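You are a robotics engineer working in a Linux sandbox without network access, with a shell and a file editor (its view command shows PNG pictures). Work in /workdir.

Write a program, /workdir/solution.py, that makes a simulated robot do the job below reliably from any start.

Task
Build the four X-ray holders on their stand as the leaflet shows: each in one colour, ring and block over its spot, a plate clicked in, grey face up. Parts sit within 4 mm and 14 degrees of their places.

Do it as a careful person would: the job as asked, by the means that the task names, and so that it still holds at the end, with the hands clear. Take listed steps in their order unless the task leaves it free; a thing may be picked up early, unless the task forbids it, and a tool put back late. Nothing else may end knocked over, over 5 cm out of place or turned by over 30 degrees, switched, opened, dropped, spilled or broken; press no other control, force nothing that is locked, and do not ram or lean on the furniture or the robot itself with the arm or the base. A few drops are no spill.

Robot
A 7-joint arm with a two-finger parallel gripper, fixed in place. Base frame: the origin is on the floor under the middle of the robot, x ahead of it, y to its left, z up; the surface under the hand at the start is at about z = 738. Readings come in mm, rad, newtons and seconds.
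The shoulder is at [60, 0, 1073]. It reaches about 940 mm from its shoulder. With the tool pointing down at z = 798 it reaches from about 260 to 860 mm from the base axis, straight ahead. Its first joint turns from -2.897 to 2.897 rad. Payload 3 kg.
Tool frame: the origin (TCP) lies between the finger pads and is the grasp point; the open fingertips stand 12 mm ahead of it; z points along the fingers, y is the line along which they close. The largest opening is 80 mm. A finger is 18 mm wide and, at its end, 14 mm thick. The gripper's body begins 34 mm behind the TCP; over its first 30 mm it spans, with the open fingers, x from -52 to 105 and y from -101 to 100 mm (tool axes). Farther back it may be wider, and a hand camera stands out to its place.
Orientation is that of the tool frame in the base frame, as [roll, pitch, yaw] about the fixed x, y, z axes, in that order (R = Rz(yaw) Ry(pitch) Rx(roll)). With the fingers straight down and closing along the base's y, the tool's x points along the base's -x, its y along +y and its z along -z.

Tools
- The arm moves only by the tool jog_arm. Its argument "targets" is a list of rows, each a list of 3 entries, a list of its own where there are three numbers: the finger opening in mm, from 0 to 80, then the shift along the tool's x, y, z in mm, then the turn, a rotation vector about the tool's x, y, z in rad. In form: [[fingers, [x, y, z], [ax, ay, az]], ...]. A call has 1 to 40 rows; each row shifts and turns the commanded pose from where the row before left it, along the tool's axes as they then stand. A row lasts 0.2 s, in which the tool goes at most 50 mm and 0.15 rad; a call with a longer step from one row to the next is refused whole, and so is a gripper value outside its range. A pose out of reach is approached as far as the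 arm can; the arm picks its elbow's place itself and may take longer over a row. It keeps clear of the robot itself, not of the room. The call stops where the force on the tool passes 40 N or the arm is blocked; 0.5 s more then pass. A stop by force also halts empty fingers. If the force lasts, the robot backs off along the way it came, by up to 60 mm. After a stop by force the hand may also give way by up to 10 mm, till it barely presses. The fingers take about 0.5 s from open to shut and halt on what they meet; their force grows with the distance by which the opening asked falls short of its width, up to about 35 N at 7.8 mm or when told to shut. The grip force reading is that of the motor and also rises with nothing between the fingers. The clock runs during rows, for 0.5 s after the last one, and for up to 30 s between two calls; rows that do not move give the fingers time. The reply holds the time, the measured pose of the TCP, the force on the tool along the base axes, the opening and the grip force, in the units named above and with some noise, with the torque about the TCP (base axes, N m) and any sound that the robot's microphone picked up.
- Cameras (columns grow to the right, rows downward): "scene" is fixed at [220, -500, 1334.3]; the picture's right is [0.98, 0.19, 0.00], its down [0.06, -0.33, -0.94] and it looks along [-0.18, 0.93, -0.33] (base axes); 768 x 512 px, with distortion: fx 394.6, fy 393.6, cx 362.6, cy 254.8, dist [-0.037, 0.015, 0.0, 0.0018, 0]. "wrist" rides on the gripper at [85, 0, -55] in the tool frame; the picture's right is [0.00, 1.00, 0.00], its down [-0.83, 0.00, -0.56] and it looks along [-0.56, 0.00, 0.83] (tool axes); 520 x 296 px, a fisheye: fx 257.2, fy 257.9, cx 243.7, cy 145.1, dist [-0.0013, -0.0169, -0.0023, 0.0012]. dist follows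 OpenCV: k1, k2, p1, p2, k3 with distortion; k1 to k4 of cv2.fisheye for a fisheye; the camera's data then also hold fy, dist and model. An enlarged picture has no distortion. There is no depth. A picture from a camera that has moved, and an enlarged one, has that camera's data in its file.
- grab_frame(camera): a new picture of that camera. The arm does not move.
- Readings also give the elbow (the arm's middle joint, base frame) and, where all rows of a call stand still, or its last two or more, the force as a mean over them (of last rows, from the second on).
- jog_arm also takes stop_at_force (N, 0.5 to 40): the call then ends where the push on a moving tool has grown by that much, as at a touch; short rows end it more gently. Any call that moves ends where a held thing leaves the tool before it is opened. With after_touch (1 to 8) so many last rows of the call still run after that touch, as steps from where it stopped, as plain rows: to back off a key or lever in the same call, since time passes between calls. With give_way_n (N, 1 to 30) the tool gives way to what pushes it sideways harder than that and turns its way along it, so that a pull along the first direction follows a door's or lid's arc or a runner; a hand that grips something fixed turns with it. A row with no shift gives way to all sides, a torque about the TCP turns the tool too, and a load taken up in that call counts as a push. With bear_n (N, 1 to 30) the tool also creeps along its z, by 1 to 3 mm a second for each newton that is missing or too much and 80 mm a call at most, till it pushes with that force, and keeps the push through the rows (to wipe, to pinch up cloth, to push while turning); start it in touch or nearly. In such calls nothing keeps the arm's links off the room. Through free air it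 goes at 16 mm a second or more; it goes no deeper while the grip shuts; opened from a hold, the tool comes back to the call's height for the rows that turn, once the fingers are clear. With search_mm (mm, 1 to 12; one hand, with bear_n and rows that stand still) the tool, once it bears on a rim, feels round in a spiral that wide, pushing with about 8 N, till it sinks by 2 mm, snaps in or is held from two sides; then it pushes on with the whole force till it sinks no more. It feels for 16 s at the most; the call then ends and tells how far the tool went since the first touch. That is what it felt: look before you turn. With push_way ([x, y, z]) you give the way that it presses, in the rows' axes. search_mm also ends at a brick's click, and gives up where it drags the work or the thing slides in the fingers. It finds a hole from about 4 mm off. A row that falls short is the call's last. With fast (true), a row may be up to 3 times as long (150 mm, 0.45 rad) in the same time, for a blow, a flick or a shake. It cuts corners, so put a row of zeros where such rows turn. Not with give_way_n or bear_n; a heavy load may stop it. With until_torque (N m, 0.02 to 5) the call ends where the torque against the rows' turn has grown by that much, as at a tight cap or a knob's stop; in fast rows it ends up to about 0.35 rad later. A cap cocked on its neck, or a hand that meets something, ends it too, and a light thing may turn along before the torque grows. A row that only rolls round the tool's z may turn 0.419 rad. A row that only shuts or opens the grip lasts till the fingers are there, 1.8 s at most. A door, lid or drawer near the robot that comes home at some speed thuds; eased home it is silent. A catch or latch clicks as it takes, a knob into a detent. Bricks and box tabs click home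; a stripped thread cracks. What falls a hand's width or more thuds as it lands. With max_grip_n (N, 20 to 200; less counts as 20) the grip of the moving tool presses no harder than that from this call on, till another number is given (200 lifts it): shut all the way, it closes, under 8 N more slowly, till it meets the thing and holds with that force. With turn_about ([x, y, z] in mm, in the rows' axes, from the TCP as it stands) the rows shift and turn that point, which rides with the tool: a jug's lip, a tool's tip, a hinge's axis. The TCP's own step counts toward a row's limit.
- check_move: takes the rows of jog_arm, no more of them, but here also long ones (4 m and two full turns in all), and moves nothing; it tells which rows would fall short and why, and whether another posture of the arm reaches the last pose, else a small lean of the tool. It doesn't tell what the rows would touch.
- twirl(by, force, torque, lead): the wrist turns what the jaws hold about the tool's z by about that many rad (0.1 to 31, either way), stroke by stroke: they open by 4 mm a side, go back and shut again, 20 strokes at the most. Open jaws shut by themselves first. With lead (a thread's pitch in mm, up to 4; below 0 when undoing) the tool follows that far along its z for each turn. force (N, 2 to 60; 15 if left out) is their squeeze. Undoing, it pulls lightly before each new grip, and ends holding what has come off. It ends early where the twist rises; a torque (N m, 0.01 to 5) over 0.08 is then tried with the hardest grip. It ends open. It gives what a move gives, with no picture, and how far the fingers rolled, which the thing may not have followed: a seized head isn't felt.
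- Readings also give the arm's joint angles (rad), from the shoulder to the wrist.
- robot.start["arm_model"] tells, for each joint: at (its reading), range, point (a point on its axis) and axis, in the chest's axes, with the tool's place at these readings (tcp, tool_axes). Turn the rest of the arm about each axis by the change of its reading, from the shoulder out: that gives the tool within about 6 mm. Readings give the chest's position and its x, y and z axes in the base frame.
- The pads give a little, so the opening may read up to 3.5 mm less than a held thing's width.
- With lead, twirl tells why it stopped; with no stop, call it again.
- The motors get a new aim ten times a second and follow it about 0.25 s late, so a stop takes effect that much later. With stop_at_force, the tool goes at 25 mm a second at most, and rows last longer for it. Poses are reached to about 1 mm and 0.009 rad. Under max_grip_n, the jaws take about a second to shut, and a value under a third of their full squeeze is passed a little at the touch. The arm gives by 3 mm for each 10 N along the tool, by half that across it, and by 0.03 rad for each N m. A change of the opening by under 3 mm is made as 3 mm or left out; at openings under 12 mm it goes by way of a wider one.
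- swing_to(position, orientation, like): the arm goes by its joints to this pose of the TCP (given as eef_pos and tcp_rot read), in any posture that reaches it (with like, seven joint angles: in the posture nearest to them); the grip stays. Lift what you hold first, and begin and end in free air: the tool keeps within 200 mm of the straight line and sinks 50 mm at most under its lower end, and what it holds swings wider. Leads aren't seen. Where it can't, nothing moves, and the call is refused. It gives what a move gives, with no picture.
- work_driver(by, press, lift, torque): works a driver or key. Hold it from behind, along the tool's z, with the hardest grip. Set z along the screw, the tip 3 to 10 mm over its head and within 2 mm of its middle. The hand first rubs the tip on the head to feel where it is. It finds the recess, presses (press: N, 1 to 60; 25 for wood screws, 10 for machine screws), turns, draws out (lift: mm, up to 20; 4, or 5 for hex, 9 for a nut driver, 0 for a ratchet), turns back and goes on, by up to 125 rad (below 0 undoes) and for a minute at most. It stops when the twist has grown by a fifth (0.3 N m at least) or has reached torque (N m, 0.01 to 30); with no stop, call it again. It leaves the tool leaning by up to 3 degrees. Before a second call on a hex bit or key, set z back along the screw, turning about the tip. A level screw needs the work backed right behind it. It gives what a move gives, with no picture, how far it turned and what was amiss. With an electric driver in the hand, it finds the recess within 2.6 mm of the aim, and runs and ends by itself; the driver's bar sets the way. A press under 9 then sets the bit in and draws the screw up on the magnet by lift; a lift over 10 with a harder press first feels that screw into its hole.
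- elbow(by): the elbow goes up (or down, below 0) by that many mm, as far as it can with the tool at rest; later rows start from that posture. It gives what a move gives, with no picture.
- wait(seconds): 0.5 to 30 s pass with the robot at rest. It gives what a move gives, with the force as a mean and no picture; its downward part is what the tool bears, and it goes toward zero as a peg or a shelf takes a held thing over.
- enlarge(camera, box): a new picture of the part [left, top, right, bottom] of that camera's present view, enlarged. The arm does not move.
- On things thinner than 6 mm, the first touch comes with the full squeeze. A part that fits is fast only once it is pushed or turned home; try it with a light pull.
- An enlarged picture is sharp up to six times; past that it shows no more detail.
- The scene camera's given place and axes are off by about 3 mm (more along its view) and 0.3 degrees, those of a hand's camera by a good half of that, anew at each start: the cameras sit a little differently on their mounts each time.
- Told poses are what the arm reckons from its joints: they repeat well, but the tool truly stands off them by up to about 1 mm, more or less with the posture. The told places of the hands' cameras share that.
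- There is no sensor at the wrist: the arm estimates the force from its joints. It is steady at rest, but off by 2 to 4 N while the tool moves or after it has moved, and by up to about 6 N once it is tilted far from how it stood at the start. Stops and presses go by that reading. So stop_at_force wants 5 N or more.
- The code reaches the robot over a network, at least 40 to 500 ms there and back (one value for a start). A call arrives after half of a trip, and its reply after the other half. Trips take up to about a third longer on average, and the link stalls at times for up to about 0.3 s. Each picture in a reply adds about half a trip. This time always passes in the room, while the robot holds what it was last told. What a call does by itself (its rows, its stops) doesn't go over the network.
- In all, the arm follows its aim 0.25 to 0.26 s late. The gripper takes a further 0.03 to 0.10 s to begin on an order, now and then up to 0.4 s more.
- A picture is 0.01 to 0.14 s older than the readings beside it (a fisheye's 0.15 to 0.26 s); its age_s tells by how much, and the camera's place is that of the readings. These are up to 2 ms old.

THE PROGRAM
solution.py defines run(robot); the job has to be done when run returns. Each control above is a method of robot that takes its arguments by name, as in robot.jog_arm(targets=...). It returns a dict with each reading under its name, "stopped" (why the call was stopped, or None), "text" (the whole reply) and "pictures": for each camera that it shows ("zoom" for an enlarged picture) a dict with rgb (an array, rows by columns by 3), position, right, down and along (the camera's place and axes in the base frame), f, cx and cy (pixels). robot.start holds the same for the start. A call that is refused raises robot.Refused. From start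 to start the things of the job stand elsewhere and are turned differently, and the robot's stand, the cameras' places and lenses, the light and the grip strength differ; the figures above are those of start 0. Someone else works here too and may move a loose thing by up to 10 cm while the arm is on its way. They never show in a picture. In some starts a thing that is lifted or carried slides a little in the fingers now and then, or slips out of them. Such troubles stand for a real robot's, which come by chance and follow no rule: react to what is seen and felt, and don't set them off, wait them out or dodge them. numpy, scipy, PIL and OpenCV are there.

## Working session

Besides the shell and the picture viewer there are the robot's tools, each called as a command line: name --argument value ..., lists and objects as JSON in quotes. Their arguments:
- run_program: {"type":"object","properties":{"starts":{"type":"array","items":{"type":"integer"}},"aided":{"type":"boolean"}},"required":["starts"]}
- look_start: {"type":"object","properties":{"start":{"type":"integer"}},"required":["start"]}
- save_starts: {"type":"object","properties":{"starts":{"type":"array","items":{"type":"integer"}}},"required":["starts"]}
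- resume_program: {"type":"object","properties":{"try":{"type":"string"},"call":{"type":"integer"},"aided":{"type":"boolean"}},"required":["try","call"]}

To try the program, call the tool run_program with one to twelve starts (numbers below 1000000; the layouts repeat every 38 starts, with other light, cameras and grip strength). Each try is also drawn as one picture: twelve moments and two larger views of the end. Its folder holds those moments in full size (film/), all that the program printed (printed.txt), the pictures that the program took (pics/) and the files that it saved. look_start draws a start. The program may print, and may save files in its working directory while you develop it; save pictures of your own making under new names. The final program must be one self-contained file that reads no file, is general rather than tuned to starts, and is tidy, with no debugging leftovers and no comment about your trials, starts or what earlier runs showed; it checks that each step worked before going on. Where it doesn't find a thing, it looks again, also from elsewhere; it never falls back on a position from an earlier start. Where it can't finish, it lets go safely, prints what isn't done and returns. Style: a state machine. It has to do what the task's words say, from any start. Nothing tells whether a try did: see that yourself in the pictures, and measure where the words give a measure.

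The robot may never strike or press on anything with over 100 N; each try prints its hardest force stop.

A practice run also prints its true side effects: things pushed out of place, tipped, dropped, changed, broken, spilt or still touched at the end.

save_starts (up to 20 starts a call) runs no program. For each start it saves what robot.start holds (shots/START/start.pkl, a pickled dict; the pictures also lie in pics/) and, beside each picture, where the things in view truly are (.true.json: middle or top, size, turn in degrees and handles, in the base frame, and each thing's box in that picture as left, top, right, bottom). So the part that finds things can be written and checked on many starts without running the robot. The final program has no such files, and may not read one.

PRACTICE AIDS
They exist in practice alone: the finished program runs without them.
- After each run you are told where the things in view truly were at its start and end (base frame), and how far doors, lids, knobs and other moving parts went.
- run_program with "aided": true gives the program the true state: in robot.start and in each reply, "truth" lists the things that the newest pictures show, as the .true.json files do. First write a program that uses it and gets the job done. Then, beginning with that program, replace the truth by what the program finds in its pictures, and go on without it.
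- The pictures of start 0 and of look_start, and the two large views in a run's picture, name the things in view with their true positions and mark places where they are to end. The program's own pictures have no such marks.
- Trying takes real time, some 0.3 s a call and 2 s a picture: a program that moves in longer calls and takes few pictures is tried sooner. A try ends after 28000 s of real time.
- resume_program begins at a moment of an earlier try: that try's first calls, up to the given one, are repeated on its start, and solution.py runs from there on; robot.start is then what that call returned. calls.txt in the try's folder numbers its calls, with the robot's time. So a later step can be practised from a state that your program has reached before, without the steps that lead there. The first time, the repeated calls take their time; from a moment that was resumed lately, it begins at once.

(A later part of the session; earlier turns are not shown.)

```bash
cd /workdir && cat src/60_job.py
```

```text
# ---------------------------------------------------------------- the job

State = enum.Enum("State", "FIND_STAND CALIBRATE SURVEY CHOOSE LOCATE SEARCH PLAN GRASP LAY_DOWN CARRY ALIGN "
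                           "INSERT VERIFY PRESS RECOVER INSPECT PARK DONE")
MOST_TRIES, MOST_SETBACKS = 9, 50
LIGHT_PUSH, FIRM_PUSH = 10, 29
IN_HAND = (3, 0.5, 3, 0.015, 0.15, 0.03)
PROBES = [(0, 0), (0, 0), (1, 0), (-1, 0), (0, 1), (0, -1)]
SURVEY_VIEWS = [(-250, -120, 0), (250, -120, 0), (0, -150, 0)]
SEARCH_VIEWS = SURVEY_VIEWS + [(0, -20, 60), (0, -20, -60), (330, 40, 0), (-400, -150, 0), (420, -200, 0), (-200, 40, 0)]


class Job:
    """The state machine. Each state is a method that returns the next state or raises Setback."""

    def __init__(self, robot):
        self.hand = Hand(robot)
        self.parts, self.grasps = [], []
        self.part = self.pick = self.held = self.last_seen = None
        self.setbacks = self.probes = 0

    def run(self):
        state = State.FIND_STAND
        while state is not State.DONE:
            try:
                state = getattr(self, state.name.lower())()
            except Setback as setback:
                print(f"{state.name}, {self.part or 'the stand'}: {setback}")
                self.setbacks += 1
                if state is State.PARK:
                    break
                state = State.RECOVER if self.setbacks < MOST_SETBACKS else State.PARK
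        missing = [str(part) for part in self.parts if not part.done] if self.parts else ["all, as no stand was found"]
        print("Not done: " + "; ".join(missing) if missing else "All four holders are built.")

    # ---- looking

    def room(self, *without):
        return Room(self.hand, [part for part in self.parts if part.pose is not None and part not in without])

    def holder_of(self, part):
        """The part, and what is already mounted of its holder."""
        return [other for other in self.parts if other.colour == part.colour and (other.done or other is part)]

    def mask(self, pictures, *without):
        """Notes what may hide things in the pictures: the hand, and all known parts but those given."""
        for picture in pictures:
            picture.hiders = picture.hand + self.room(*without).bodies
        return pictures

    def photo(self, points, *without):
        return self.mask([self.hand.photo(points)], *without)[0]

    def look(self, point, size, swerve, slope, distance, *without):
        """A picture of what lies within size of a point, taken from swerve degrees beside the robot's side."""
        outward, room = self.hand.outward(point), self.room()
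        heading = np.degrees(np.arctan2(outward[1], outward[0])) + swerve
        room.travel(room.viewpoint(point, heading, slope, distance, self.room(*without).bodies), 80)
        return self.photo(point + size * sphere(30), *without)

    def overview(self, x, y, swerve):
        return self.look(np.array([x, y, 30.0]), 200, swerve, 22, 380)

    def measure(self, part, swerve):
        """Finds a loose part at or near its known place, from two sides; tells whether it is there."""
        kind = part.kind
        for _ in range(2):
            slope, middle = 48 if kind is ARM and part.pose[2, 2] > 0.7 else 28, part.middle()
            pictures = [self.look(middle, kind.solid.radius + 22, swerve + side, slope, 220, part) for side in (-25, 25)]
            found = fit_loose(pictures, part, part.pose)
            if found.share < SURE:
                found = max([found] + [fit_loose(pictures, part, seen.pose) for seen in sightings(pictures[1], part)], key=merit)
            part.pose = found.pose if found.share > LIKELY else None
            if part.pose is None or norm(part.middle() - middle) < 25:
                break
        return part.pose is not None

    def measure_held(self, *also):
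        """Measures how the part lies in the fingers, where it may have slid or swung; returns the picture."""
        hand, part = self.hand, self.part
        self.check_hold()
        corners = place(hand.pose @ self.held, part.kind.solid.corners)
        picture = self.photo(np.vstack([corners + 8 * way for way in sphere(12)] + list(also)), part)
        pads, best = picture.tool @ shift(z=PAD_MIDDLE), NO_FIT
        for swing, slide in sorted(itertools.product(range(-72, 73, 6), (0, 6, 12)), key=lambda s: abs(s[0]) + s[1]):
            guess = up(pads @ turn(Y * rad(swing)) @ shift(z=-PAD_MIDDLE) @ self.held, -slide)
            best = max(best, fit([picture], part.looks(guess), guess, IN_HAND, WIDE[1:] + (0.5,), pads), key=merit)
            if best.share > SURE:
                break
        if best.share < LIKELY:
            raise Setback("it does not show in the fingers")
        self.held = inv(picture.tool) @ best.pose
        return picture

    def measure_holder(self, part):
        """Looks at the part's holder from two sides and notes which of its parts sit in their seats."""
        socket, *mounted = self.holder_of(part)
        for sides, slope in (((-30, 30), 52), ((55, -55), 40)):
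            point = place(socket.pose, [0, -15, 95])
            pictures = [self.look(point, 75, side, slope, 205, socket, *mounted) for side in sides]
            for other in mounted:
                other.pose = other.seat() if other.base.pose is not None else None
            for other in mounted:
                other.done = other.base.done and self.is_seated(other, self.mask(pictures, other))
            if all(other.done for other in mounted):
                break

    @staticmethod
    def is_seated(part, pictures):
        found = fit_seated(pictures, part)
        if found.share < 0.75:
            higher = [fit_loose(pictures, part, up(part.seat(), height)) for height in np.arange(0, part.kind.lead + 5, 7)]
            found = max([found] + higher, key=merit)
        part.pose = found.pose if found.share > LIKELY else None
        return part.pose is not None and part.is_home()

    def check_hold(self):
        if not -3 < self.hand.width - self.pick.grasp.width < 2:
            raise Setback("it is not in the fingers")

    def let_go(self):
        hand = self.hand
        if self.held is not None:
            self.part.pose, self.held = hand.pose @ self.held, None
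        hand.grip(min(hand.width + 10, 80))
        hand.move(up(hand.aim, 30), 100)

    # ---- the states

    def find_stand(self):
        hand = self.hand
        picture = hand.photo()
        coloured = np.argwhere(sum(picture.likeness(colour) for colour in ("teal", "purple", "green")) > 0.6)
        toward = np.median(picture.at_height(coloured[:, ::-1], SURFACE_Z), 0) if len(coloured) > 50 else hand.pose[:3, 3]
        for swerve in rad([0, -25, 25, -50, 50, -75, 75]):
            pose = turn(Z * (np.arctan2(toward[1], toward[0]) + swerve)) @ shift(520, 0, SURFACE_Z + 310) @ POINTING_DOWN
            hand.swing(pose, hand.reaches(pose)[0][0])
            guess = guess_stand(hand.photo(), SURFACE_Z + 25)
            if guess:
                hand.work_in(guess[0])
                self.parts = [part for x, colour in zip(SOCKETS_X, guess[1]) for part in holder(colour, shift(x))]
                return State.CALIBRATE
        return State.DONE

    def calibrate(self):
        """Measures the stand from three sides, and with it the camera's true place on the hand."""
        hand, sockets = self.hand, [part for part in self.parts if part.kind is STATION]
        looks = [(shape, socket.colour) for shape, socket in zip(STATIONS, sockets)]
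        pictures = []
        for swerve, slope, distance in ((0, 35, 380), (-65, 40, 380), (0, 20, 300), (65, 40, 380)):
            pictures.append(self.look(np.array([0, -30, 30.0]), 155, swerve, slope, distance, *sockets))
        rough = fit(pictures[:1], looks, np.eye(4), (20, 20, 20, 0.001, 0.001, 0.1), (20, 14, 10) + WIDE, np.eye(4))
        found, mount = fit_mount(pictures, looks, rough.pose)
        if found.share < 0.5:
            hand.work_in(np.eye(4))
            self.parts = []
            raise Setback("it is not where it seemed to be")
        hand.mount = mount
        hand.work_in(hand.frame @ found.pose)
        return State.SURVEY

    def survey(self):
        """Notes roughly where all parts lie, so that the hand keeps clear of them."""
        pictures = [self.overview(*view) for view in SURVEY_VIEWS]
        for part in (part for kind in STEPS for part in self.parts if part.kind is kind):
            best = NO_FIT
            for seen in (seen for picture in self.mask(pictures) for seen in sightings(picture, part)):
                best = max(best, fit_loose(pictures, part, seen.pose), key=merit)
                if best.share > 0.8:
                    break
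            part.pose = best.pose
        return State.CHOOSE

    def choose(self):
        """The next part in the leaflet's order; one that gave trouble waits for the others of its step."""
        for kind in STEPS:
            ready = [part for before, part in zip(self.parts, self.parts[1:]) if part.kind is kind and before.done
                     and not part.done and self.holder_of(part)[-1] is part and part.tries < MOST_TRIES]
            if ready:
                self.part = min(ready, key=lambda part: (part.tries // 3, -1e3 if part.pose is None else part.middle()[1]))
                self.part.tries += 1
                return State.LOCATE
        return State.INSPECT

    def locate(self):
        part = self.part
        if part.pose is not None:
            self.last_seen = part.middle()
            if self.measure(part, (0, 0, 45, -45)[part.tries % 4]):
                return State.VERIFY if part.is_home() else State.PLAN
        return State.SEARCH

    def search(self):
        part = self.part
        nearby = [] if self.last_seen is None else [(*np.clip(self.last_seen[:2], (-350, -250), (350, -20)), 0)]
        for view in nearby + SEARCH_VIEWS:
            for seen in sorted(sightings(self.overview(*view), part), key=merit, reverse=True)[:2]:
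                part.pose = seen.pose
                if self.measure(part, view[2]):
                    return State.VERIFY if part.is_home() else State.PLAN
        part.tries += 2
        raise Setback("it is nowhere to be seen")

    def plan(self):
        """Chooses a grip that can mount the part, or else one that can lay it down better."""
        part, kind, room = self.part, self.part.kind, self.room(self.part)
        margin = 1.2 if part.tries < 4 else 0.0
        self.grasps = self.room(*self.holder_of(part)).mounting(part, [grasp for grasp in kind.grasps if grasp.final])
        picks = list(itertools.islice(room.picks(kind, part.pose, self.grasps, margin), 12))
        if picks:
            self.pick = min(picks, key=lambda pick: pick.cost)
            return State.GRASP
        others = [grasp._replace(cost=2 * grasp.cost + best_tumble(kind, grasp).cost, final=False) for grasp in kind.grasps
                  if min(tilt(part.pose @ symmetry @ grasp.tool) for symmetry in kind.symmetries) < 75]
        for self.pick in itertools.islice(room.picks(kind, part.pose, others, margin), 25):
            if room.lay_down_pose(kind, self.pick.grasp, self.grasps) is not None:
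                return State.GRASP
        part.tries += 2
        raise Setback("there is no room to grip it")

    def grasp(self):
        hand, part, pick = self.hand, self.part, self.pick
        self.room().travel(pick.pose @ pick.grasp.tool @ shift(z=-STANDOFF), pick.opening)
        found = fit_again(self.photo(part.middle() + (part.kind.solid.radius + 5) * sphere(30), part), part, pick.pose)
        if found.share < LIKELY or apart(found.pose, pick.pose, pick.grasp.tool[:3, 3])[0] > 3:
            raise Setback("it has moved")
        if not hand.move(found.pose @ pick.grasp.tool, 25, rest=1, stop_at_force=8):
            raise Setback("the fingers met something")
        hand.grip(0, max_grip_n=20 if part.kind is PLATE else 200)
        self.check_hold()
        self.held = inv(hand.pose) @ found.pose
        hand.go(up(hand.aim, 35), 50)
        return State.CARRY if pick.grasp.final else State.LAY_DOWN

    def lay_down(self):
        part, room = self.part, self.room(self.part)
        self.measure_held()
        pose = room.lay_down_pose(part.kind, self.pick.grasp._replace(tool=inv(self.held)), self.grasps)
        if pose is None:
            raise Setback("there is no room to lay it down")
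        room.travel(up(pose @ inv(self.held), 25), 0, place(self.held, part.kind.coarse))
        self.check_hold()
        self.hand.sink(25, 6, 20)
        self.let_go()
        return State.CHOOSE

    def carry(self):
        part = self.part
        self.check_hold()
        self.room(part).travel(up(part.seat() @ inv(self.held), part.kind.lead + 22), 0, place(self.held, part.kind.coarse))
        self.probes = 0
        return State.ALIGN

    def align(self):
        """Brings the part right over its seat, by the way in which it is seen to lie in the fingers."""
        hand, part, kind = self.hand, self.part, self.part.kind
        for _ in range(5):
            picture = self.measure_held(place(up(part.seat(), kind.lead - 15), kind.solid.corners * 1.3))
            if not self.room(*self.holder_of(part)).mounting(part, [self.pick.grasp._replace(tool=inv(self.held))]):
                break
            part.pose = hand.pose @ self.held
            base = fit_again(self.mask([picture], part.base)[0], part.base, part.base.pose)
            part.base.pose = base.pose if base.share > SURE else part.base.pose
            over = shift(*np.multiply(PROBES[self.probes], kind.funnel), kind.lead + 8) @ part.seat() @ inv(self.held)
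            length, degrees = apart(hand.pose, over)
            if length < 3 and degrees < 1.5:
                hand.creep(up(over, -6), self.held[:3, 3])
                return State.INSERT
            hand.go(over, 60, rest=2)
        return State.LAY_DOWN

    def insert(self):
        """Lowers the part into its seat; where it catches, it is aligned anew and tried a little aside."""
        hand, part, kind = self.hand, self.part, self.part.kind
        start, end = hand.aim, up(part.seat() @ inv(self.held), kind.release)[2, 3]
        idle, hand.clicked = hand.push, False

        def is_home():
            return hand.clicked or hand.pose[2, 3] < end - 2 if kind is PLATE else hand.pose[2, 3] < end + 2

        hand.sink(hand.pose[2, 3] - end + 1.5, 7, 20)
        entered = kind is PLATE or hand.pose[2, 3] < start[2, 3] - 6
        if is_home() or hand.bear_down(idle + (FIRM_PUSH if entered else LIGHT_PUSH), is_home):
            part.pressed |= hand.clicked
            self.let_go()
            return State.VERIFY
        hand.go(up(start, 8), 50)
        self.probes += 1
        return State.ALIGN if self.probes < len(PROBES) else State.LAY_DOWN

    def verify(self):
        part = self.part
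        self.last_seen = place(part.seat(), part.kind.solid.middle)
        self.measure_holder(part)
        part.done &= part.pressed
        if not part.done and part.base.done and part.pose is not None and part.is_in_line() and part.tries < MOST_TRIES:
            return State.PRESS
        return State.CHOOSE

    def press(self):
        """Presses a part that stands proud of its seat home with the fingertips."""
        hand, part = self.hand, self.part
        tool, opening = part.kind.push
        part.tries += 2
        end = part.seat() @ tool
        height = part.pose[2, 3] - part.seat()[2, 3] + 8
        self.room().travel(up(end, part.kind.lead + 20), opening)
        idle, hand.clicked = hand.push, False
        hand.sink(part.kind.lead + 20 - height, 7, 25)
        hand.sink(height, 7, 15)
        hand.bear_down(idle + FIRM_PUSH, lambda: hand.clicked or part.kind is not PLATE and hand.pose[2, 3] < end[2, 3] + 1)
        hand.go(up(end, part.kind.lead + 20), 100)
        part.pressed = True
        return State.VERIFY

    def recover(self):
        """Frees the hand after a setback. A part that it still holds is laid down, not dropped."""
        hand = self.hand
        if self.held is not None and hand.width > 2 and self.part.tries < MOST_TRIES:
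            self.part.tries += 1
            hand.move(up(hand.aim, 30), 100)
            return State.LAY_DOWN
        if self.held is not None:
            self.last_seen, self.part.pose, self.held = hand.pose[:3, 3], None, None
        self.let_go()
        return State.CHOOSE if self.parts else State.FIND_STAND

    def inspect(self):
        """A last look at each holder, as later work may have disturbed it."""
        done = [part for part in self.parts if part.done]
        for self.part in done:
            if self.part.kind is ARM:
                self.measure_holder(self.part)
        return State.PARK if all(part.done for part in done) else State.CHOOSE

    def park(self):
        self.hand.move(up(self.hand.aim, max(0, 280 - self.hand.aim[2, 3])))
        return State.DONE


def run(robot):
    Job(robot).run()
```

```bash
cd /workdir && cat src/30_vision.py src/32_fit.py
```

```text
# ---------------------------------------------------------------- pictures

HUES = {"teal": (180, 26), "orange": (26, 26), "purple": (272, 28), "green": (128, 27)}
MOUNT = np.array([[0, -0.8268, -0.5625, 84.2], [1, 0, 0, 0], [0, -0.5625, 0.8268, -55], [0, 0, 0, 1]])
CAMERA_SLOPE = angle(MOUNT[:3, 2], Z)


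def sample(image, uv):
    """The image at pixel places of any shape; 0 outside it."""
    flat = np.asarray(uv, np.float32).reshape(-1, 2)
    grid = np.vstack([flat, np.zeros((1000 - len(flat) % 1000, 2), np.float32)]).reshape(-1, 1000, 2)
    values = cv2.remap(image, grid, None, cv2.INTER_LINEAR).reshape(-1, *image.shape[2:])
    return values[:len(flat)].reshape(*np.shape(uv)[:-1], *image.shape[2:])


class Lens:
    """Maps between the hand camera's own axes and its pixels."""

    def __init__(self, data):
        self.focal = np.array([data["f"], data.get("fy", data["f"])], float)
        self.centre = np.array([data["cx"], data["cy"]], float)
        self.size = np.array(data["rgb"].shape[1::-1])
        self.bend = np.r_[np.array(data["dist"])[::-1], 1] if data.get("model") == "fisheye" else None

    def pixels(self, points):
        xy, depth = points[..., :2], points[..., 2:]
        if self.bend is None:
            return xy / np.maximum(depth, 1e-3) * self.focal + self.centre
        off = norm(xy, axis=-1, keepdims=True) + 1e-9
        ray = np.arctan2(off, depth)
        return xy / off * ray * np.polyval(self.bend, np.minimum(ray, 1.5) ** 2) * self.focal + self.centre

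    def rays(self, uv):
        xy = (np.asarray(uv, float) - self.centre) / self.focal
        if self.bend is not None:
            ray = bent = norm(xy, axis=-1, keepdims=True) + 1e-9
            for _ in range(5):
                ray = bent / np.polyval(self.bend, ray ** 2)
            xy = xy / bent * np.tan(np.minimum(ray, 1.5))
        return unit(np.concatenate([xy, np.ones_like(xy[..., :1])], -1))

    def shows(self, uv, border=0):
        return ((uv >= border) & (uv <= self.size - 1 - border)).all(-1)


class Picture:
    """A picture of the hand camera, with the pose of the tool when it was taken."""

    def __init__(self, data, frame, mount, white):
        self.lens = Lens(data)
        told = shift(*data["position"])
        told[:3, :3] = Rotation.from_matrix(np.c_[data["right"], data["down"], data["along"]]).as_matrix()
        self.tool = frame @ told @ inv(MOUNT)
        self.set_mount(mount)
        self.rgb = cv2.GaussianBlur(data["rgb"].astype(np.float32), (0, 0), 0.8) / np.float32(white)
        self.hand, self.hiders = [], []
        self.maps = {}

    def set_mount(self, mount):
        self.pose = self.tool @ mount
        self.eye = self.pose[:3, 3]

    def pixels(self, points):
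        return self.lens.pixels((np.asarray(points, float) - self.eye) @ self.pose[:3, :3])

    def rays(self, uv):
        return self.lens.rays(uv) @ self.pose[:3, :3].T

    def at_height(self, uv, z):
        rays = self.rays(uv)
        return self.eye + rays * (z - self.eye[2]) / np.minimum(rays[..., 2:], -1e-3)

    def likeness(self, colour):
        """For each pixel, how much it looks like that colour, from 0 to 1."""
        if colour not in self.maps:
            hue, saturation, value = cv2.split(cv2.cvtColor(self.rgb, cv2.COLOR_RGB2HSV))
            strength = saturation * value / (value + 15)
            if colour in HUES:
                middle, width = HUES[colour]
                off = np.abs((hue - middle + 180) % 360 - 180)
                like = np.clip((width - off) / 10 + 0.5, 0, 1) * np.clip((strength - 0.15) / 0.16, 0, 1)
            else:
                like = np.clip((0.36 - strength) / 0.12, 0, 1)
            self.maps[colour] = like
        return self.maps[colour]


class Edges:
    """Where the outline of a body at a guessed pose really lies in a picture."""

    def __init__(self, picture, shape, colour, pose, reach, hiders):
        self.picture, self.colour = picture, colour
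        points, out = shape.outline(place(inv(pose), picture.eye))
        world, beside = place(pose, points), place(pose, points + 0.5 * out)
        seen = picture.lens.shows(picture.pixels(world), 4)
        seen &= ~hidden(hiders, picture.eye, np.vstack([world, beside])).reshape(2, -1).any(0)
        self.points, world, beside = points[seen], world[seen], beside[seen]
        uv = picture.pixels(world)
        along = picture.pixels(world + np.cross(unit(world - picture.eye), beside - world)) - uv
        across = picture.pixels(beside) - uv
        self.normals = unit(along[:, ::-1] * [1, -1])
        self.normals *= np.sign((self.normals * across).sum(1, keepdims=True))
        self.scale = 2 * np.median(norm(across, axis=1)) if len(uv) else 1.0
        self.uv, self.found = self.search(uv, colour, int(np.clip(reach * self.scale, 3, 60)))

    def search(self, uv, colour, reach):
        steps = np.arange(-reach - 3, reach + 4)
        lines = uv[:, None] + steps[:, None] * self.normals[:, None]
        side = (self.normals[:, ::-1] * [1, -1])[:, None]
        rgb = sum(sample(self.picture.rgb, lines + k * side) for k in (-1.5, 0, 1.5)) / 3
        like = sample(self.picture.likeness(colour), lines)
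        slope = norm(rgb[:, 2:] - rgb[:, :-2], axis=2)
        before, here, after = slope[:, 1:-3], slope[:, 2:-2], slope[:, 3:-1]
        inner, outer, light = like[:, :-6], like[:, 6:], rgb.mean(2) + 10
        if colour in HUES:
            score = np.clip(inner - 0.7 * outer, 0, 1) * here / (here + 6)
        elif colour == "light":
            score = inner * np.clip(1.6 - 2 * light[:, 6:] / light[:, :-6], 0, 1) * here / (here + 10)
        elif colour == "dark":
            score = inner * np.clip(3.8 - 4 * light[:, :-6] / light[:, 6:], 0, 1) * here / (here + 4)
        else:
            score = here / (here + 12)
        inside = self.picture.lens.shows(lines)
        score = score * (here >= before) * (here > after) * inside[:, :-6] * inside[:, 6:]
        best = (score / (1 + 2 * (steps[3:-3] / reach) ** 2)).argmax(1)
        a, b, c, score = (v[np.arange(len(uv)), best] for v in (before, here, after, score))
        offset = best - reach + np.clip(0.5 * (a - c) / (a - 2 * b + c - 1e-6), -0.5, 0.5)
        return uv + offset[:, None] * self.normals, np.where(score > 0.16, score, 0)

    def errors(self, pose, camera_step=None):
        """The distances in mm from the outline at that pose to the edges."""
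        camera = self.picture.pose if camera_step is None else self.picture.pose @ camera_step
        uv = self.picture.lens.pixels(place(inv(camera) @ pose, self.points))
        return ((uv - self.uv) * self.normals).sum(1) / self.scale


def solve(errors, weights, spread, offset, width):
    """A robust least-squares step. The unknowns stand at offset from a guess that is good to spread."""
    size = np.minimum(spread, 1) * 1e-3
    base = errors(0 * size)
    slopes = np.stack([(errors(step) - base) / step.sum() for step in np.diag(size)], 1)
    step = 0 * size
    for _ in range(5):
        w = weights / (1 + ((base + slopes @ step) / width) ** 2) ** 2 / (0.3 + width) ** 2
        step = -np.linalg.solve(slopes.T * w @ slopes + np.diag(spread ** -2.0),
                                slopes.T * w @ base + offset * spread ** -2.0)
    return step


Fit = namedtuple("Fit", "pose share length")
NO_FIT = Fit(None, 0, 0)
WIDE, NARROW = (7, 5, 3.5, 2.5, 1.5, 1, 0.7), (2.5, 1.5, 1, 0.7, 0.5)
LIKELY, SURE = 0.65, 0.82


def merit(found):
    """The length of outline that was matched, less what was not."""
    return found.length * (2.5 * found.share - 1.5)


def trace(pictures, looks, pose, reach):
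    return [Edges(picture, shape, colour, pose, reach,
                  picture.hiders + [(other, pose) for other, _ in looks if other is not shape])
            for picture in pictures for shape, colour in looks]


def trust(edges):
    return np.concatenate([0.2 * e.found * min(1, e.scale / 3) ** 2 for e in edges])


def judge(edges, pose):
    """How much of the outline in view lies on an edge, with each colour counting alike."""
    good = {}
    for e in edges:
        good.setdefault(e.colour, []).extend((e.found > 0) & (np.abs(e.errors(pose)) < 0.4 + 0.7 / e.scale))
    return Fit(pose, np.mean([sum(on) / max(len(on), 20) for on in good.values()]), sum(map(len, good.values())))


def fit(pictures, looks, pose, spread, reaches=WIDE, frame=None):
    """Fits a body's outline to the pictures. Its pose may be off by spread along and about frame's axes."""
    frame = pose @ shift(*looks[0][0].middle) if frame is None else frame
    within, offset = inv(frame) @ pose, np.zeros(6)

    def errors(step):
        moved = frame @ nudge(offset + step) @ within
        return np.concatenate([e.errors(moved) for e in edges])

    for reach in reaches:
        edges = trace(pictures, looks, pose, reach)
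        offset += solve(errors, trust(edges), np.array(spread, float), offset, reach / 2)
        pose = frame @ nudge(offset) @ within
    return judge(edges, pose)


def fit_mount(pictures, looks, pose):
    """Fits the level stand and the camera's true place on the hand to pictures from all sides."""
    spread, offset = np.array([20, 20, 20, 0.001, 0.001, 0.1, 2, 2, 2.5, 0.004, 0.004, 0.004]), np.zeros(12)

    def errors(step):
        stand, camera = pose @ nudge((offset + step)[:6]), inv(nudge(offset[6:])) @ nudge((offset + step)[6:])
        return np.concatenate([e.errors(stand, camera) for e in edges])

    for reach in WIDE:
        edges = trace(pictures, looks, pose @ nudge(offset[:6]), reach)
        offset += solve(errors, trust(edges), spread, offset, reach / 2)
        for picture in pictures:
            picture.set_mount(MOUNT @ nudge(offset[6:]))
    return judge(edges, pose @ nudge(offset[:6])), MOUNT @ nudge(offset[6:])


# ---------------------------------------------------------------- searching the pictures

def plane_grid(frame, half, cell):
    """A square grid of points in the frame's x-y plane."""
    x, y = np.meshgrid(*[np.arange(-round(half / cell), round(half / cell) + 1) * cell] * 2)
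    return place(frame, np.stack([x, y, 0 * x], -1))


def guess_stand(picture, height):
    """The stand's pose and its colours from left to right, by the row of four spots."""
    cell = 4.0
    grid = plane_grid(shift(*picture.at_height(picture.lens.centre, height)), 500, cell)
    off = norm(plane_grid(np.eye(4), 36, cell), axis=-1)
    spot, round_it = off < SPOT_RADIUS - 3, (off > SPOT_RADIUS + 4) & (off < 37)
    kernel = np.float32(spot / spot.sum() - round_it / round_it.sum())
    maps = {c: cv2.filter2D(sample(picture.likeness(c), picture.pixels(grid)), -1, kernel) for c in HUES}
    peaks = []
    for score in maps.values():
        rows, columns = np.nonzero((score > 0.3) & (score >= cv2.dilate(score, np.ones((9, 9)))))
        peaks += list(grid[rows, columns])
    best, guess = 1.6, None
    for (a, b), (i, j) in itertools.product(itertools.permutations(peaks, 2), itertools.combinations(SOCKETS_X, 2)):
        if abs(norm(b - a) / (j - i) - 1) > 0.15 or np.cross(b - a, a)[2] < 0:
            continue
        spots = np.array([a + (b - a) * (x - i) / (j - i) for x in SOCKETS_X])
        scores = {c: sample(score, (spots - grid[0, 0])[:, :2] / cell) for c, score in maps.items()}
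        for colours in itertools.permutations(HUES):
            total = sum(scores[c][k] for k, c in enumerate(colours))
            if total > best:
                middle = picture.eye + (spots.mean(0) - picture.eye) * (j - i) / norm(b - a)
                pose = shift(*middle) @ tip_onto(X, unit(b - a)) @ shift(0, -SPOT_Y, -STAND_Z)
                best, guess = total, (pose, colours)
    return guess


def cover(picture, bodies):
    """The pixels that the bodies take up."""
    mask = np.zeros(picture.rgb.shape[:2], np.uint8)
    for shape, pose in bodies:
        for piece in shape.pieces:
            uv = picture.pixels(place(pose, piece))
            if np.abs(uv).max() < 1e4:
                cv2.fillConvexPoly(mask, cv2.convexHull(uv.round().astype(np.int32)), 1)
    return cv2.dilate(mask, np.ones((5, 5), np.uint8)) > 0


def on_bench(points):
    """Whether points lie over the open part of the bench."""
    x, y, z = np.moveaxis(points, -1, 0)
    behind = ((np.abs(x - 22) < 215) & (y > 75 + 0.5 * z)) | ((x < -250) & (y > 80))
    return (np.abs(x) < WALL_X) & (y > -345) & (y < 340) & ~behind


def blobs(picture, colour, known, height, areas):
    """The middles of the patches of a colour that no known body explains, if they lie at that height."""
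    mask = np.uint8((picture.likeness(colour) > 0.5) & ~known)
    count, labels = cv2.connectedComponents(cv2.dilate(mask, np.ones((5, 5), np.uint8)))
    sizes = np.bincount(labels[mask > 0], minlength=count)
    for label in np.argsort(-sizes)[:8]:
        if sizes[label] > 20:
            uv = np.argwhere((labels == label) & (mask > 0)).mean(0)[::-1]
            point = picture.at_height(uv, height)
            rays = picture.rays([uv, uv + [1, 0], uv + [0, 1]])
            area = sizes[label] * norm(np.cross(*(rays[1:] - rays[0]))) * norm(point - picture.eye) ** 2
            if on_bench(point) and areas[0] < area < areas[1]:
                yield point


def guess_by_shape(picture, part, known, point):
    """The poses near a point in which a ring or block best fills the patch of its colour."""
    cell, kind = 2.0, part.kind
    facing = shift(*point) @ tip_onto(Z, unit(point - picture.eye))
    half = round((kind.solid.radius + 4) / cell)
    grid = plane_grid(facing, half * cell + 40, cell)
    worth = np.where(known, 0, 2 * picture.likeness(part.colour) - 1).astype(np.float32)
    seen = sample(worth, picture.pixels(grid))
    downs = [(down, 1.1) for down in kind.rests + [-Z]] + [(down, 1.0) for down in sphere(70)]
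    guesses = []
    for down, favour in downs:
        lying = tip_onto(down, -Z) @ shift(*-kind.solid.middle)
        for yaw in rad(np.arange(0, 360, 15)):
            pose = turn(Z * yaw) @ lying
            columns, rows = ((place(pose, kind.fine) @ facing[:3, :2]) / cell + half).round().astype(int).T
            shadow = np.zeros((2 * half + 1,) * 2, np.float32)
            shadow[rows, columns] = 1
            shadow *= cv2.blur(shadow, (3, 3)) ** 3
            _, score, _, (column, row) = cv2.minMaxLoc(cv2.matchTemplate(seen, shadow, cv2.TM_CCORR))
            guesses.append((score * favour, shift(*grid[row + half, column + half]) @ pose))
    guesses.sort(key=lambda guess: -guess[0])
    chosen = []
    for score, pose in guesses[:80]:
        if score > max(25, 0.7 * guesses[0][0]) and all(apart(pose, other)[1] > 24 for other in chosen):
            chosen.append(pose)
    return chosen[:8]


def guess_lying_arm(picture, collar):
    """The poses of an arm with its collar at that point, by the straight edges of its shaft."""
    along = np.r_[np.arange(4, 38, 2.0), np.arange(58, 122, 2.0)] - 47.4
    guesses = []
    for slope, yaw in itertools.product(rad([-3.5, -14, 8, 20, 35, 55]), rad(np.arange(0, 360, 1.0))):
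        way = np.array([np.cos(yaw) * np.cos(slope), np.sin(yaw) * np.cos(slope), np.sin(slope)])
        across = unit(np.cross(way, collar - picture.eye))
        strips = collar + along[:, None, None] * way + np.array([-3.8, -1, 1, 3.8])[:, None] * across
        light = np.log(sample(picture.rgb, picture.pixels(strips)).mean(-1) + 10)
        contrast = np.minimum(np.abs(light[:, 1:3] - light[:, :1]), np.abs(light[:, 1:3] - light[:, 3:])).max(1)
        score = np.minimum(contrast, 0.15).mean() - 0.01 * abs(slope + 0.06)
        guesses.append((score, shift(*collar) @ tip_onto(Z, way) @ shift(z=-47.4)))
    chosen = []
    for score, pose in sorted(guesses, key=lambda guess: -guess[0])[:60]:
        if all(angle(pose[:3, 2], other[:3, 2]) > 10 for other in chosen):
            chosen.append(square_up(pose))
    return chosen[:5]


def square_up(pose):
    """An arm's pose rolled so that its sides are upright, as the fingers will take them."""
    pose = pose.copy()
    pose[:3, 0] = unit(np.cross(Z, pose[:3, 2]))
    pose[:3, 1] = np.cross(pose[:3, 2], pose[:3, 0])
    return pose


def guess_plates(picture, known, height):
    """The poses at that height where a plate shows: a light face in a dark rim, or a dark back."""
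    cell = 1.5
    corners = picture.at_height(np.array([(0, 0), (0, 1), (1, 0), (1, 1), (0.5, 0.5)]) * picture.lens.size, height)
    grid = plane_grid(shift(*corners[-1]), np.clip(np.abs(corners - corners[-1]).max(), 60, 330), cell)
    uv = picture.pixels(grid)
    light = np.log(sample(picture.rgb, uv).mean(-1) + 10)
    free = on_bench(grid) & picture.lens.shows(uv, 10) & (sample(np.float32(known), uv) < 0.5)
    patch = plane_grid(np.eye(4), 33, cell)
    guesses = []
    for flip in (0, np.pi):
        scores, yaws = [], rad(np.arange(0, 180, 10))
        for yaw in yaws:
            x, y, _ = np.moveaxis(np.abs(place(turn(-Z * yaw), patch)), -1, 0)
            out = np.maximum(x - 16.5, y - 21.5)
            face, rim, round_it = (cv2.filter2D(light, -1, np.float32(zone / zone.sum()))
                                   for zone in (out < -5.5, np.abs(out + 2) < 1.3, np.abs(out - 3) < 1.5))
            scores.append(free * (round_it - np.maximum(face, rim) if flip else np.minimum(face - rim, 4 * (round_it - rim))))
        score, best = np.max(scores, 0), np.argmax(scores, 0)
        peaks = np.argwhere((score > 0.15) & (score >= cv2.dilate(score, np.ones((25, 25)))))
        for row, column in sorted(peaks, key=lambda peak: -score[tuple(peak)])[:5]:
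            guesses.append(shift(*grid[row, column]) @ turn(Z * yaws[best[row, column]]) @ turn(Y * flip))
    return guesses


def guesses(picture, part):
    """Yields lists of poses that the picture suggests for a loose part, the usual places first."""
    kind, known = part.kind, cover(picture, picture.hiders)
    if kind is ARM:
        yield [shift(*cup) for cup in ARM_CUPS]
        for point in blobs(picture, part.colour, known, 6, (60, 330)):
            yield guess_lying_arm(picture, point)
    elif kind is PLATE:
        taken = [pose for shape, pose in picture.hiders if shape is kind.solid]
        yield [shift(*rest + 10.4 * Z) for rest in PLATE_RESTS if all(norm(pose[:3, 3] - rest) > 25 for pose in taken)]
        yield guess_plates(picture, known, 1.5)
    else:
        for point in blobs(picture, part.colour, known, 10, (250, 5000)):
            yield guess_by_shape(picture, part, known, point)


def fit_loose(pictures, part, pose):
    return fit(pictures, part.looks(pose), pose, part.kind.slack)


def fit_seated(pictures, part):
    seat = part.seat()
    return fit(pictures, part.looks(seat), seat, part.kind.play, (3.5,) + NARROW, seat)


def fit_again(picture, part, pose):
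    """Refines a pose that has been measured before."""
    return fit([picture], part.looks(pose), pose, (0.6, 0.6, 0.3, 0.008, 0.008, 0.008), NARROW)


def sightings(picture, part):
    """Yields fits of a loose part at the places where the picture seems to show it."""
    for poses in guesses(picture, part):
        fits = sorted((fit_loose([picture], part, pose) for pose in poses), key=merit, reverse=True)
        for k, found in enumerate(fits):
            if found.share > 0.55 and all(sum(apart(found.pose, other.pose)) > 12 for other in fits[:k]):
                yield found
```

```bash
cd /workdir && cat src/40_arm.py src/90_dev.py build.py show.py
```

```text
# ---------------------------------------------------------------- the robot

LINKS = np.array([[60, 0, 1073], [0, 0, 0], [0, 0, 316], [82.5, 0, 0], [-82.5, 0, 384], [0, 0, 0], [-88, 0, 207.0]])
JOINTS_LOW = np.array([-2.7, -1.6, -1.2, 0.72, -2.0, -0.42, -3.52])
JOINTS_HIGH = np.array([2.7, 1.6, 1.2, 2.9, 2.0, 3.0, 1.95])
SURFACE_Z = 738.0
POINTING_DOWN = turn(Y * np.pi)


class Setback(Exception):
    """A step did not go as planned."""


def forward(joints):
    """For rows of joint angles: the tool's poses, and the joints' places and axes (base frame)."""
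    count = len(joints)
    poses, places, axes = np.tile(np.eye(4), (count, 1, 1)), [], []
    for k, link in enumerate(LINKS):
        i, j, axis = (2, 0, 1) if k % 2 else (0, 1, 2)
        step = np.tile(shift(*link), (count, 1, 1))
        step[:, i, i] = step[:, j, j] = np.cos(joints[:, k])
        step[:, j, i], step[:, i, j] = np.sin(joints[:, k]), -np.sin(joints[:, k])
        poses = poses @ step
        places.append(poses[:, :3, 3])
        axes.append(poses[:, :3, axis])
    return poses, np.stack(places, 1), np.stack(axes, 1)


def postures(goals):
    """Joint angles with a raised elbow for tool poses (base frame), and which of them are in easy reach."""
    wrist = goals[:, :3, 3] - 207 * goals[:, :3, 2] - LINKS[0]
    heading = np.arctan2(wrist[:, 1], wrist[:, 0])
    yaw = np.arctan2(-goals[:, 0, 1] - goals[:, 1, 0], goals[:, 1, 1] - goals[:, 0, 0])
    joints = np.tile([0, 0.5, 0, 1.7, 0, 0.95, 0], (len(goals), 1))
    joints[:, 0], joints[:, 6] = heading, (heading - yaw + 1.25 * np.pi) % (2 * np.pi) - 1.25 * np.pi
    for pull in [0.4] * 22 + [0] * 4:
        poses, places, axes = forward(joints)
        turns = Rotation.from_matrix(goals[:, :3, :3] @ poses[:, :3, :3].swapaxes(1, 2)).as_rotvec()
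        error = np.c_[(goals - poses)[:, :3, 3] / 400, turns]
        slopes = np.concatenate([np.cross(axes, places[:, -1:] - places) / 400, axes], 2)
        beyond = joints - np.clip(joints, JOINTS_LOW + 0.15, JOINTS_HIGH - 0.15)
        wish = -pull * (joints * [0, 0, 1, 0, 0.5, 0, 0] + 3 * beyond)
        rest = error - np.einsum("nj,njk->nk", wish, slopes)
        step = wish + (slopes @ np.linalg.solve(slopes.swapaxes(1, 2) @ slopes + 1e-3 * np.eye(6), rest[..., None]))[..., 0]
        joints = joints + step * np.minimum(1, 0.4 / (np.abs(step).max(1, keepdims=True) + 1e-9))
    return joints, (np.abs(error).max(1) < 1e-3) & ((joints > JOINTS_LOW) & (joints < JOINTS_HIGH)).all(1)


class Hand:
    """The robot's hand and its camera, moved by poses in the working frame."""

    def __init__(self, robot):
        self.robot = robot
        self.frame, self.mount, self.white = np.eye(4), MOUNT, np.ones(3)
        self.lens = None
        self.clicked = False
        self.read(robot.start)
        self.aim, self.opening, self.steady = self.pose, min(self.width, 80.0), True

    def work_in(self, frame):
        change = inv(frame) @ self.frame
        self.frame, self.pose, self.aim = frame, change @ self.pose, change @ self.aim

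    def read(self, reply):
        pose = shift(*reply["eef_pos"])
        pose[:3, :3] = Rotation.from_euler("xyz", reply["tcp_rot"]).as_matrix()
        self.pose = inv(self.frame) @ pose
        self.joints = np.array(reply["joint angles"], float)
        self.width = reply["width"]
        self.push = reply.get("mean force", reply["force"])[2]
        self.clicked |= any(sound in str(reply.get("heard")) for sound in ("snap", "click"))

    def call(self, control, **arguments):
        """Runs a control that moves; tells whether it ran to its end."""
        try:
            reply = getattr(self.robot, control)(**arguments)
        except self.robot.Refused as refusal:
            raise Setback(f"{control} was refused: {refusal}") from None
        self.read(reply)
        return not reply["stopped"] and "out of reach" not in reply["text"]

    def move(self, goal, speed=200, rest=0, **options):
        """Goes straight to a pose at about that speed in mm/s; tells whether it got there unstopped."""
        length, degrees = apart(self.aim, goal)
        count = int(max(1, np.ceil(length / (0.2 * speed)), np.ceil(degrees / 7)))
        way = [between(self.aim, goal, k / count) for k in range(count + 1)] + [goal] * rest
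        steps = [twist(inv(a) @ b).round(6).tolist() for a, b in zip(way, way[1:])]
        rows = [[float(self.opening), step[:3], step[3:]] for step in steps]
        arrived = all(self.call("jog_arm", targets=rows[k:k + 40], **options) for k in range(0, len(rows), 40))
        self.aim, self.steady = goal if arrived else self.pose, arrived and rest >= 2
        return arrived

    def go(self, goal, speed=200, rest=0, **options):
        """A move through free air."""
        if not self.move(goal, speed, rest, **options):
            raise Setback("the arm stopped on its way")
        length, degrees = apart(self.pose, goal)
        if length > 2 or degrees > 1:
            self.aim = self.pose

    def creep(self, goal, point):
        """Sinks to a pose in steps; each takes out the sideways error that is left at a point in tool axes."""
        for left in (4.5, 3, 1.5, 0):
            error = place(goal, point) - place(self.pose, point)
            self.go(shift(*error * [0.8, 0.8, 1] + left * Z) @ self.aim, 50, rest=1)

    def sink(self, depth, force, speed):
        """Goes straight down by that depth, or till the push has grown by that force."""
        return self.move(shift(z=-depth) @ self.aim, speed, rest=1, stop_at_force=force)

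    def bear_down(self, force, is_home):
        """Pushes down step by step till is_home() or till the push reaches that force, then eases off."""
        for _ in range(24):
            if is_home() or self.push > force or not self.move(shift(z=-2.5) @ self.aim, rest=1):
                break
        home = is_home()
        self.move(shift(z=self.pose[2, 3] - self.aim[2, 3]) @ self.aim, 50)
        return home

    def swing(self, goal, joints):
        base = self.frame @ goal
        arrived = self.call("swing_to", position=base[:3, 3].tolist(), like=joints.tolist(),
                            orientation=Rotation.from_matrix(base[:3, :3]).as_euler("xyz").tolist())
        self.aim, self.steady = goal if arrived else self.pose, False
        if not arrived:
            raise Setback("the arm stopped on its way")

    def grip(self, opening, **options):
        self.opening = opening
        self.move(self.aim, rest=2, **options)

    def reaches(self, poses):
        return postures(self.frame @ np.reshape(poses, (-1, 4, 4)))

    def shoulder(self):
        return place(inv(self.frame), LINKS[0])

    def outward(self, point):
        """The level direction from the robot's shoulder to a point."""
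        return unit((point - self.shoulder()) * [1, 1, 0])

    def bodies(self, tool):
        """The fingers and the palm as they stand now."""
        fingers = [(FINGER, tool @ turn(Z * a) @ shift(y=self.width / 2 - 0.7)) for a in (0, np.pi)]
        return fingers + [(PALM, tool)]

    def photo(self, points=None):
        """A picture of the whole view, or an enlarged one of the part that holds the points."""
        if not self.steady:
            self.steady = self.call("wait", seconds=0.5)
        if points is None:
            data = self.robot.grab_frame(camera="wrist")["pictures"]["wrist"]
            self.lens = Lens(data)
            rgb = data["rgb"].reshape(-1, 3).astype(float)
            rgb = rgb[(rgb.min(1) > 40) & (rgb.max(1) < 250)]
            self.white = np.median(rgb / rgb.mean(1, keepdims=True), axis=0) if len(rgb) else self.white
        else:
            uv = np.clip(self.lens.pixels(place(inv(self.pose @ self.mount), points)), 0, self.lens.size)
            half = np.minimum(max(np.ptp(uv, axis=0).max() / 2, 42), self.lens.size / 2)
            middle = np.clip((uv.min(0) + uv.max(0)) / 2, half, self.lens.size - half)
            window = np.r_[middle - half, middle + half].astype(int).tolist()
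            data = self.robot.enlarge(camera="wrist", box=window)["pictures"]["zoom"]
        picture = Picture(data, inv(self.frame), self.mount, self.white)
        picture.hand = picture.hiders = self.bodies(picture.tool)
        return picture




# ================= development logging =================
import pickle, time, traceback
np.set_printoptions(suppress=True, linewidth=200, precision=2)
LOG = []
import builtins, io
DETAIL = io.StringIO()
def dprint(*a): builtins.print(*a, file=DETAIL)
def PRINT(*a): dprint('!!', *a); builtins.print(*a)
print = PRINT
OPT = dict(verbose=1, stop=None, resume=None)
def fmt(T): return '%s r%s' % (T[:3, 3].round(2), np.degrees(rotvec(T)).round(1))
class Spy:
    def __init__(s, robot): s.r = robot; s.start = robot.start; s.Refused = robot.Refused; s.n = OPT.get('call', 0); s.last = robot.start; s.truth = robot.start.get('truth')
    def __getattr__(s, name):
        def f(**kw):
            s.n += 1
            r = getattr(s.r, name)(**kw)
            if r.get('truth'): s.truth = r['truth']
            if name in ('grab_frame', 'enlarge'): s.data = list(r['pictures'].values())[0]
            else: s.last = r
            return r
        return f
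_photo = Hand.photo
def photo(self, points=None):
    p = _photo(self, points); d = dict(self.robot.data); d['rgb'] = cv2.imencode('.png', np.ascontiguousarray(d['rgb']))[1]
    p.entry = dict(data=d, frame=self.frame, mount=self.mount, white=self.white, width=self.width, n=self.robot.n, fits=[], snap=snap(JOB), state=JOB.now, part=str(JOB.part))
    LOG.append(p.entry); p.index = len(LOG) - 1
    return p
Hand.photo = photo
_call = Hand.call
def call(self, control, **kw):
    ok = _call(self, control, **kw); r = self.robot.last
    extra = [l for l in r['text'].split('\n') if l.split(':')[0] not in BASEKEYS]
    if OPT['verbose'] > 1 or not ok or extra or (OPT['verbose'] and JOB.now in ('INSERT', 'PRESS')):
        dprint('    #%d %s t%.1f at %s F%s w%.1f %s %s' % (self.robot.n, control, r['clock'], self.pose[:3, 3].round(1), (np.array(r['force']) @ self.frame[:3, :3]).round(1), r['width'], r['stopped'] or '', extra or ''))
    return ok
Hand.call = call
BASEKEYS = ['clock', 'eef_pos', 'tcp_rot', 'force', 'moment', 'width', 'finger_force', 'joint angles', 'elbow', 'chest position', 'chest axes', 'mean force', "joints allow a turn about the tool's z of"]
_fit = fit
def fit(pictures, looks, *a, **k):
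    f = _fit(pictures, looks, *a, **k)
    name = next((k.name for k in STEPS + (STATION,) if looks[0][0] in (k.looks[0][0], k.under[0][0])), 'stand')
    for p in pictures:
        if hasattr(p, 'entry'): p.entry['fits'].append((name, looks[0][1], f.pose, f.share, f.length))
    FITS.append((name, looks[0][1], [getattr(p, 'index', -1) for p in pictures], f))
    return f
FITS = []
def snap(j):
    return dict(parts=[(p.kind.name, p.colour, None if p.pose is None else p.pose.tolist(), bool(p.done), p.tries) for p in j.parts],
                frame=j.hand.frame.tolist(), mount=j.hand.mount.tolist(), aim=j.hand.aim.tolist(), opening=j.hand.opening,
                part=j.parts.index(j.part) if j.part in j.parts else None, held=None if j.held is None else j.held.tolist(),
                width=j.pick.grasp.width if j.pick else 0)
def restore(j, s):
    j.hand.work_in(np.array(s['frame'])); j.hand.mount = np.array(s['mount']); j.hand.aim = np.array(s['aim']); j.hand.opening = s['opening']
    j.parts = [p for k, c, T, d, t in s['parts'] if k == 'socket' for p in holder(c, np.array(T))]
    for p, (k, c, T, d, t) in zip(j.parts, s['parts']): p.pose, p.done, p.tries = None if T is None else np.array(T), d, t
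    j.part = None if s['part'] is None else j.parts[s['part']]
    j.held = None if s['held'] is None else np.array(s['held'])
    for p in j.parts: p.pressed |= p.done
    if j.part and j.part.base.done: j.grasps = j.room(*j.holder_of(j.part)).mounting(j.part, [g for g in j.part.kind.grasps if g.final])
    j.pick = Pick(0, Grasp(np.eye(4) if j.held is None else inv(j.held), s['width'], 0, True), None, 0)
SNAPS = []
class Stop(Exception): pass
def wrap(name):
    inner = getattr(Job, name.lower())
    def outer(self):
        self.now = name; t = time.process_time(); n = self.hand.robot.n; FITS.clear(); SNAPS.append((n, name, snap(self)))
        if OPT['stop'] and OPT['stop'](self, name): raise Stop
        try: return inner(self)
        finally:
            if name != 'CHOOSE':
                dprint('%s %s calls %d-%d t%.0f cpu %.1f' % (name, self.part or '', n, self.hand.robot.n, self.hand.robot.last.get('clock', 0), time.process_time() - t))
            groups = {}
            for k, c, idx, f in FITS: groups.setdefault((k, c, tuple(idx)), []).append(f)
            for (k, c, idx), fs in groups.items():
                f = max(fs, key=merit); dprint('    fit %s %s pics %s x%d share %.2f n%d %s' % (c, k, list(idx), len(fs), f.share, f.length, fmt(f.pose)))
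            if name == 'PLAN' and self.pick:
                g = self.pick.grasp; dprint('    pick cost %.1f opening %.0f tilt %.0f pad %s dir %s tumble %s' % (self.pick.cost, self.pick.opening, tilt(self.pick.pose @ g.tool), place(g.tool, 3 * Z).round(1), g.tool[:3, 2].round(2), not g.final))
            if name == 'ALIGN' and self.held is not None: dprint('    held vs grasp', fmt(self.pick.grasp.tool @ self.held), 'seat', fmt(self.part.seat()), 'now', fmt(self.hand.pose @ self.held))
            if name in ('VERIFY', 'LOCATE', 'SEARCH', 'ALIGN') and self.hand.robot.truth and self.part:
                for t in self.hand.robot.truth:
                    c = place(inv(self.hand.frame), t['centre']); p = self.part; T = self.hand.pose @ self.held if self.held is not None else p.pose
                    if t['name'].endswith(p.kind.name) and (t['name'].startswith(p.colour) or p.kind is PLATE and (T is None or norm(c - T[:3, 3]) < 30)):
                        dprint('    TRUTH', c.round(1), 'tilt', t['tilt'], 'mine', None if T is None else place(T, p.kind.solid.middle).round(1))
    setattr(Job, name.lower(), outer)
for _s in State:
    if hasattr(Job, _s.name.lower()): wrap(_s.name)
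def run(robot):
    global JOB
    LOG.clear(); SNAPS.clear()
    JOB = Job(Spy(robot)); JOB.now = ''
    try:
        if OPT['resume']:
            name, s = OPT['resume']; restore(JOB, s); JOB.hand.photo()
            if OPT.get('script'): OPT['script'](JOB)
            else:
                JOB.find_stand = lambda: State[name]; JOB.run()
        else: JOB.run()
    except Stop: PRINT('STOPPED by dev')
    except Exception: PRINT(traceback.format_exc())
    finally:
        dprint('frame', twist(JOB.hand.frame).round(4).tolist(), 'mount', twist(inv(MOUNT) @ JOB.hand.mount).round(4).tolist())
        open('detail.txt', 'w').write(DETAIL.getvalue()); DETAIL.seek(0); DETAIL.truncate()
        pickle.dump(dict(log=LOG, snaps=SNAPS), open('log.pkl', 'wb'))
"""build.py [final] [stop=EXPR] [resume=RUN:CALL] [v=N] [script=FILE]"""
import sys,glob,pickle
a=dict((x.split('=',1)+[''])[:2] for x in sys.argv[1:])
s=''.join(open(f).read().rstrip('\n')+('\n\n' if f.endswith('00_head.py') else '\n\n\n') for f in sorted(glob.glob('/workdir/src/[0-7][0-9]_*.py'))).rstrip()+'\n'
if 'final' not in a:
    s+=open('/workdir/src/90_dev.py').read()
    if 'stop' in a: s+="OPT['stop']=lambda j,name: %s\n"%a['stop']
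    if 'v' in a: s+="OPT['verbose']=%s\n"%a['v']
    if 'resume' in a:
        run,n=a['resume'].split(':'); S=pickle.load(open(glob.glob(f'/workdir/runs/{run}*/log.pkl')[0],'rb'))['snaps']
        n,name,snap=[x for x in S if x[0]==int(n)][0]; print('resume',n,name)
        s+="OPT['resume']=%r; OPT['call']=%d\n"%((name,snap),n)
    if 'script' in a: s+=open(a['script']).read()+"\nOPT['script']=globals().get('script')\n"
open('/workdir/solution.py','w').write(s); compile(s,'s','exec'); print(s.count('\n'),'lines')
"""show.py RUN idx,idx,... [cols] [scale] [raw]"""
import sys
from dev2 import *
def load(run): return pickle.load(open(glob.glob(f'/workdir/runs/{run}*/log.pkl')[0],'rb'))
KINDS={k.name:k for k in STEPS+(STATION,)}
def parts_of(s):
    parts=[p for k,c,T,d,t in s['parts'] if k=='socket' for p in holder(c,np.array(T))]
    for p,(k,c,T,d,t) in zip(parts,s['parts']): p.pose,p.done,p.tries=None if T is None else np.array(T),d,t
    return parts
def pic_of(e,without=None):
    d=dict(e['data']); d['rgb']=cv2.imdecode(d['rgb'],1)
    p=Picture(d,inv(e['frame']),e['mount'],e['white'])
    p.hiders=[(FINGER,p.tool@turn(Z*a)@shift(y=e['width']/2-0.7)) for a in (0,np.pi)]+[(PALM,p.tool)]
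    p.raw=d['rgb']
    if without is not None: p.hiders+=[(FIXTURES,np.eye(4))]+[(q.kind.solid,q.pose) for q in parts_of(e['snap']) if q.pose is not None and (q.colour+' '+q.kind.name) not in without]
    return p
def show(L,idx,cols=3,scale=1,raw=False,out='tmp/a.png'):
    ims=[]
    for i in idx:
        e=L[i]; p=pic_of(e); best={}
        for k,c,T,sh,n in e['fits']:
            if k in KINDS and ((k,c) not in best or merit(Fit(T,sh,n))>merit(best[k,c])): best[k,c]=Fit(T,sh,n)
        p.rgb=p.raw
        im=draw(p,[] if raw else [(s,f.pose) for (k,c),f in best.items() for s,_ in KINDS[k].looks if f.share>0.2])
        cv2.putText(im,'%d #%d %s'%(i,e['n'],e['state']),(4,16),0,0.55,(0,0,255),2)
        ims.append(im)
    mont(ims,out,cols,scale)
if __name__=='__main__':
    a=sys.argv; idx=[j for x in a[2].split(',') for j in (range(int(x.split('-')[0]),int(x.split('-')[1])+1) if '-' in x else [int(x)])]
    show(load(a[1])['log'],idx,int(a[3]) if len(a)>3 else 3,float(a[4]) if len(a)>4 else 1,len(a)>5)
class FakeRobot:
    Refused=RuntimeError
    def __init__(s): s.start=start(0)
def job_at(run,n,name=None):
    S=[x for x in load(run)['snaps'] if x[0]==n and name in (None,x[1])][0][2]
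    j=Job(FakeRobot()); j.hand.work_in(np.array(S['frame'])); j.hand.mount=np.array(S['mount']); j.hand.aim=j.hand.pose=np.array(S['aim'])
    j.parts=parts_of(S); j.part=None if S['part'] is None else j.parts[S['part']]; j.held=None if S['held'] is None else np.array(S['held'])
    return j
def fmt(T): return '%s r%s' % (T[:3, 3].round(2), np.degrees(rotvec(T)).round(1))
```

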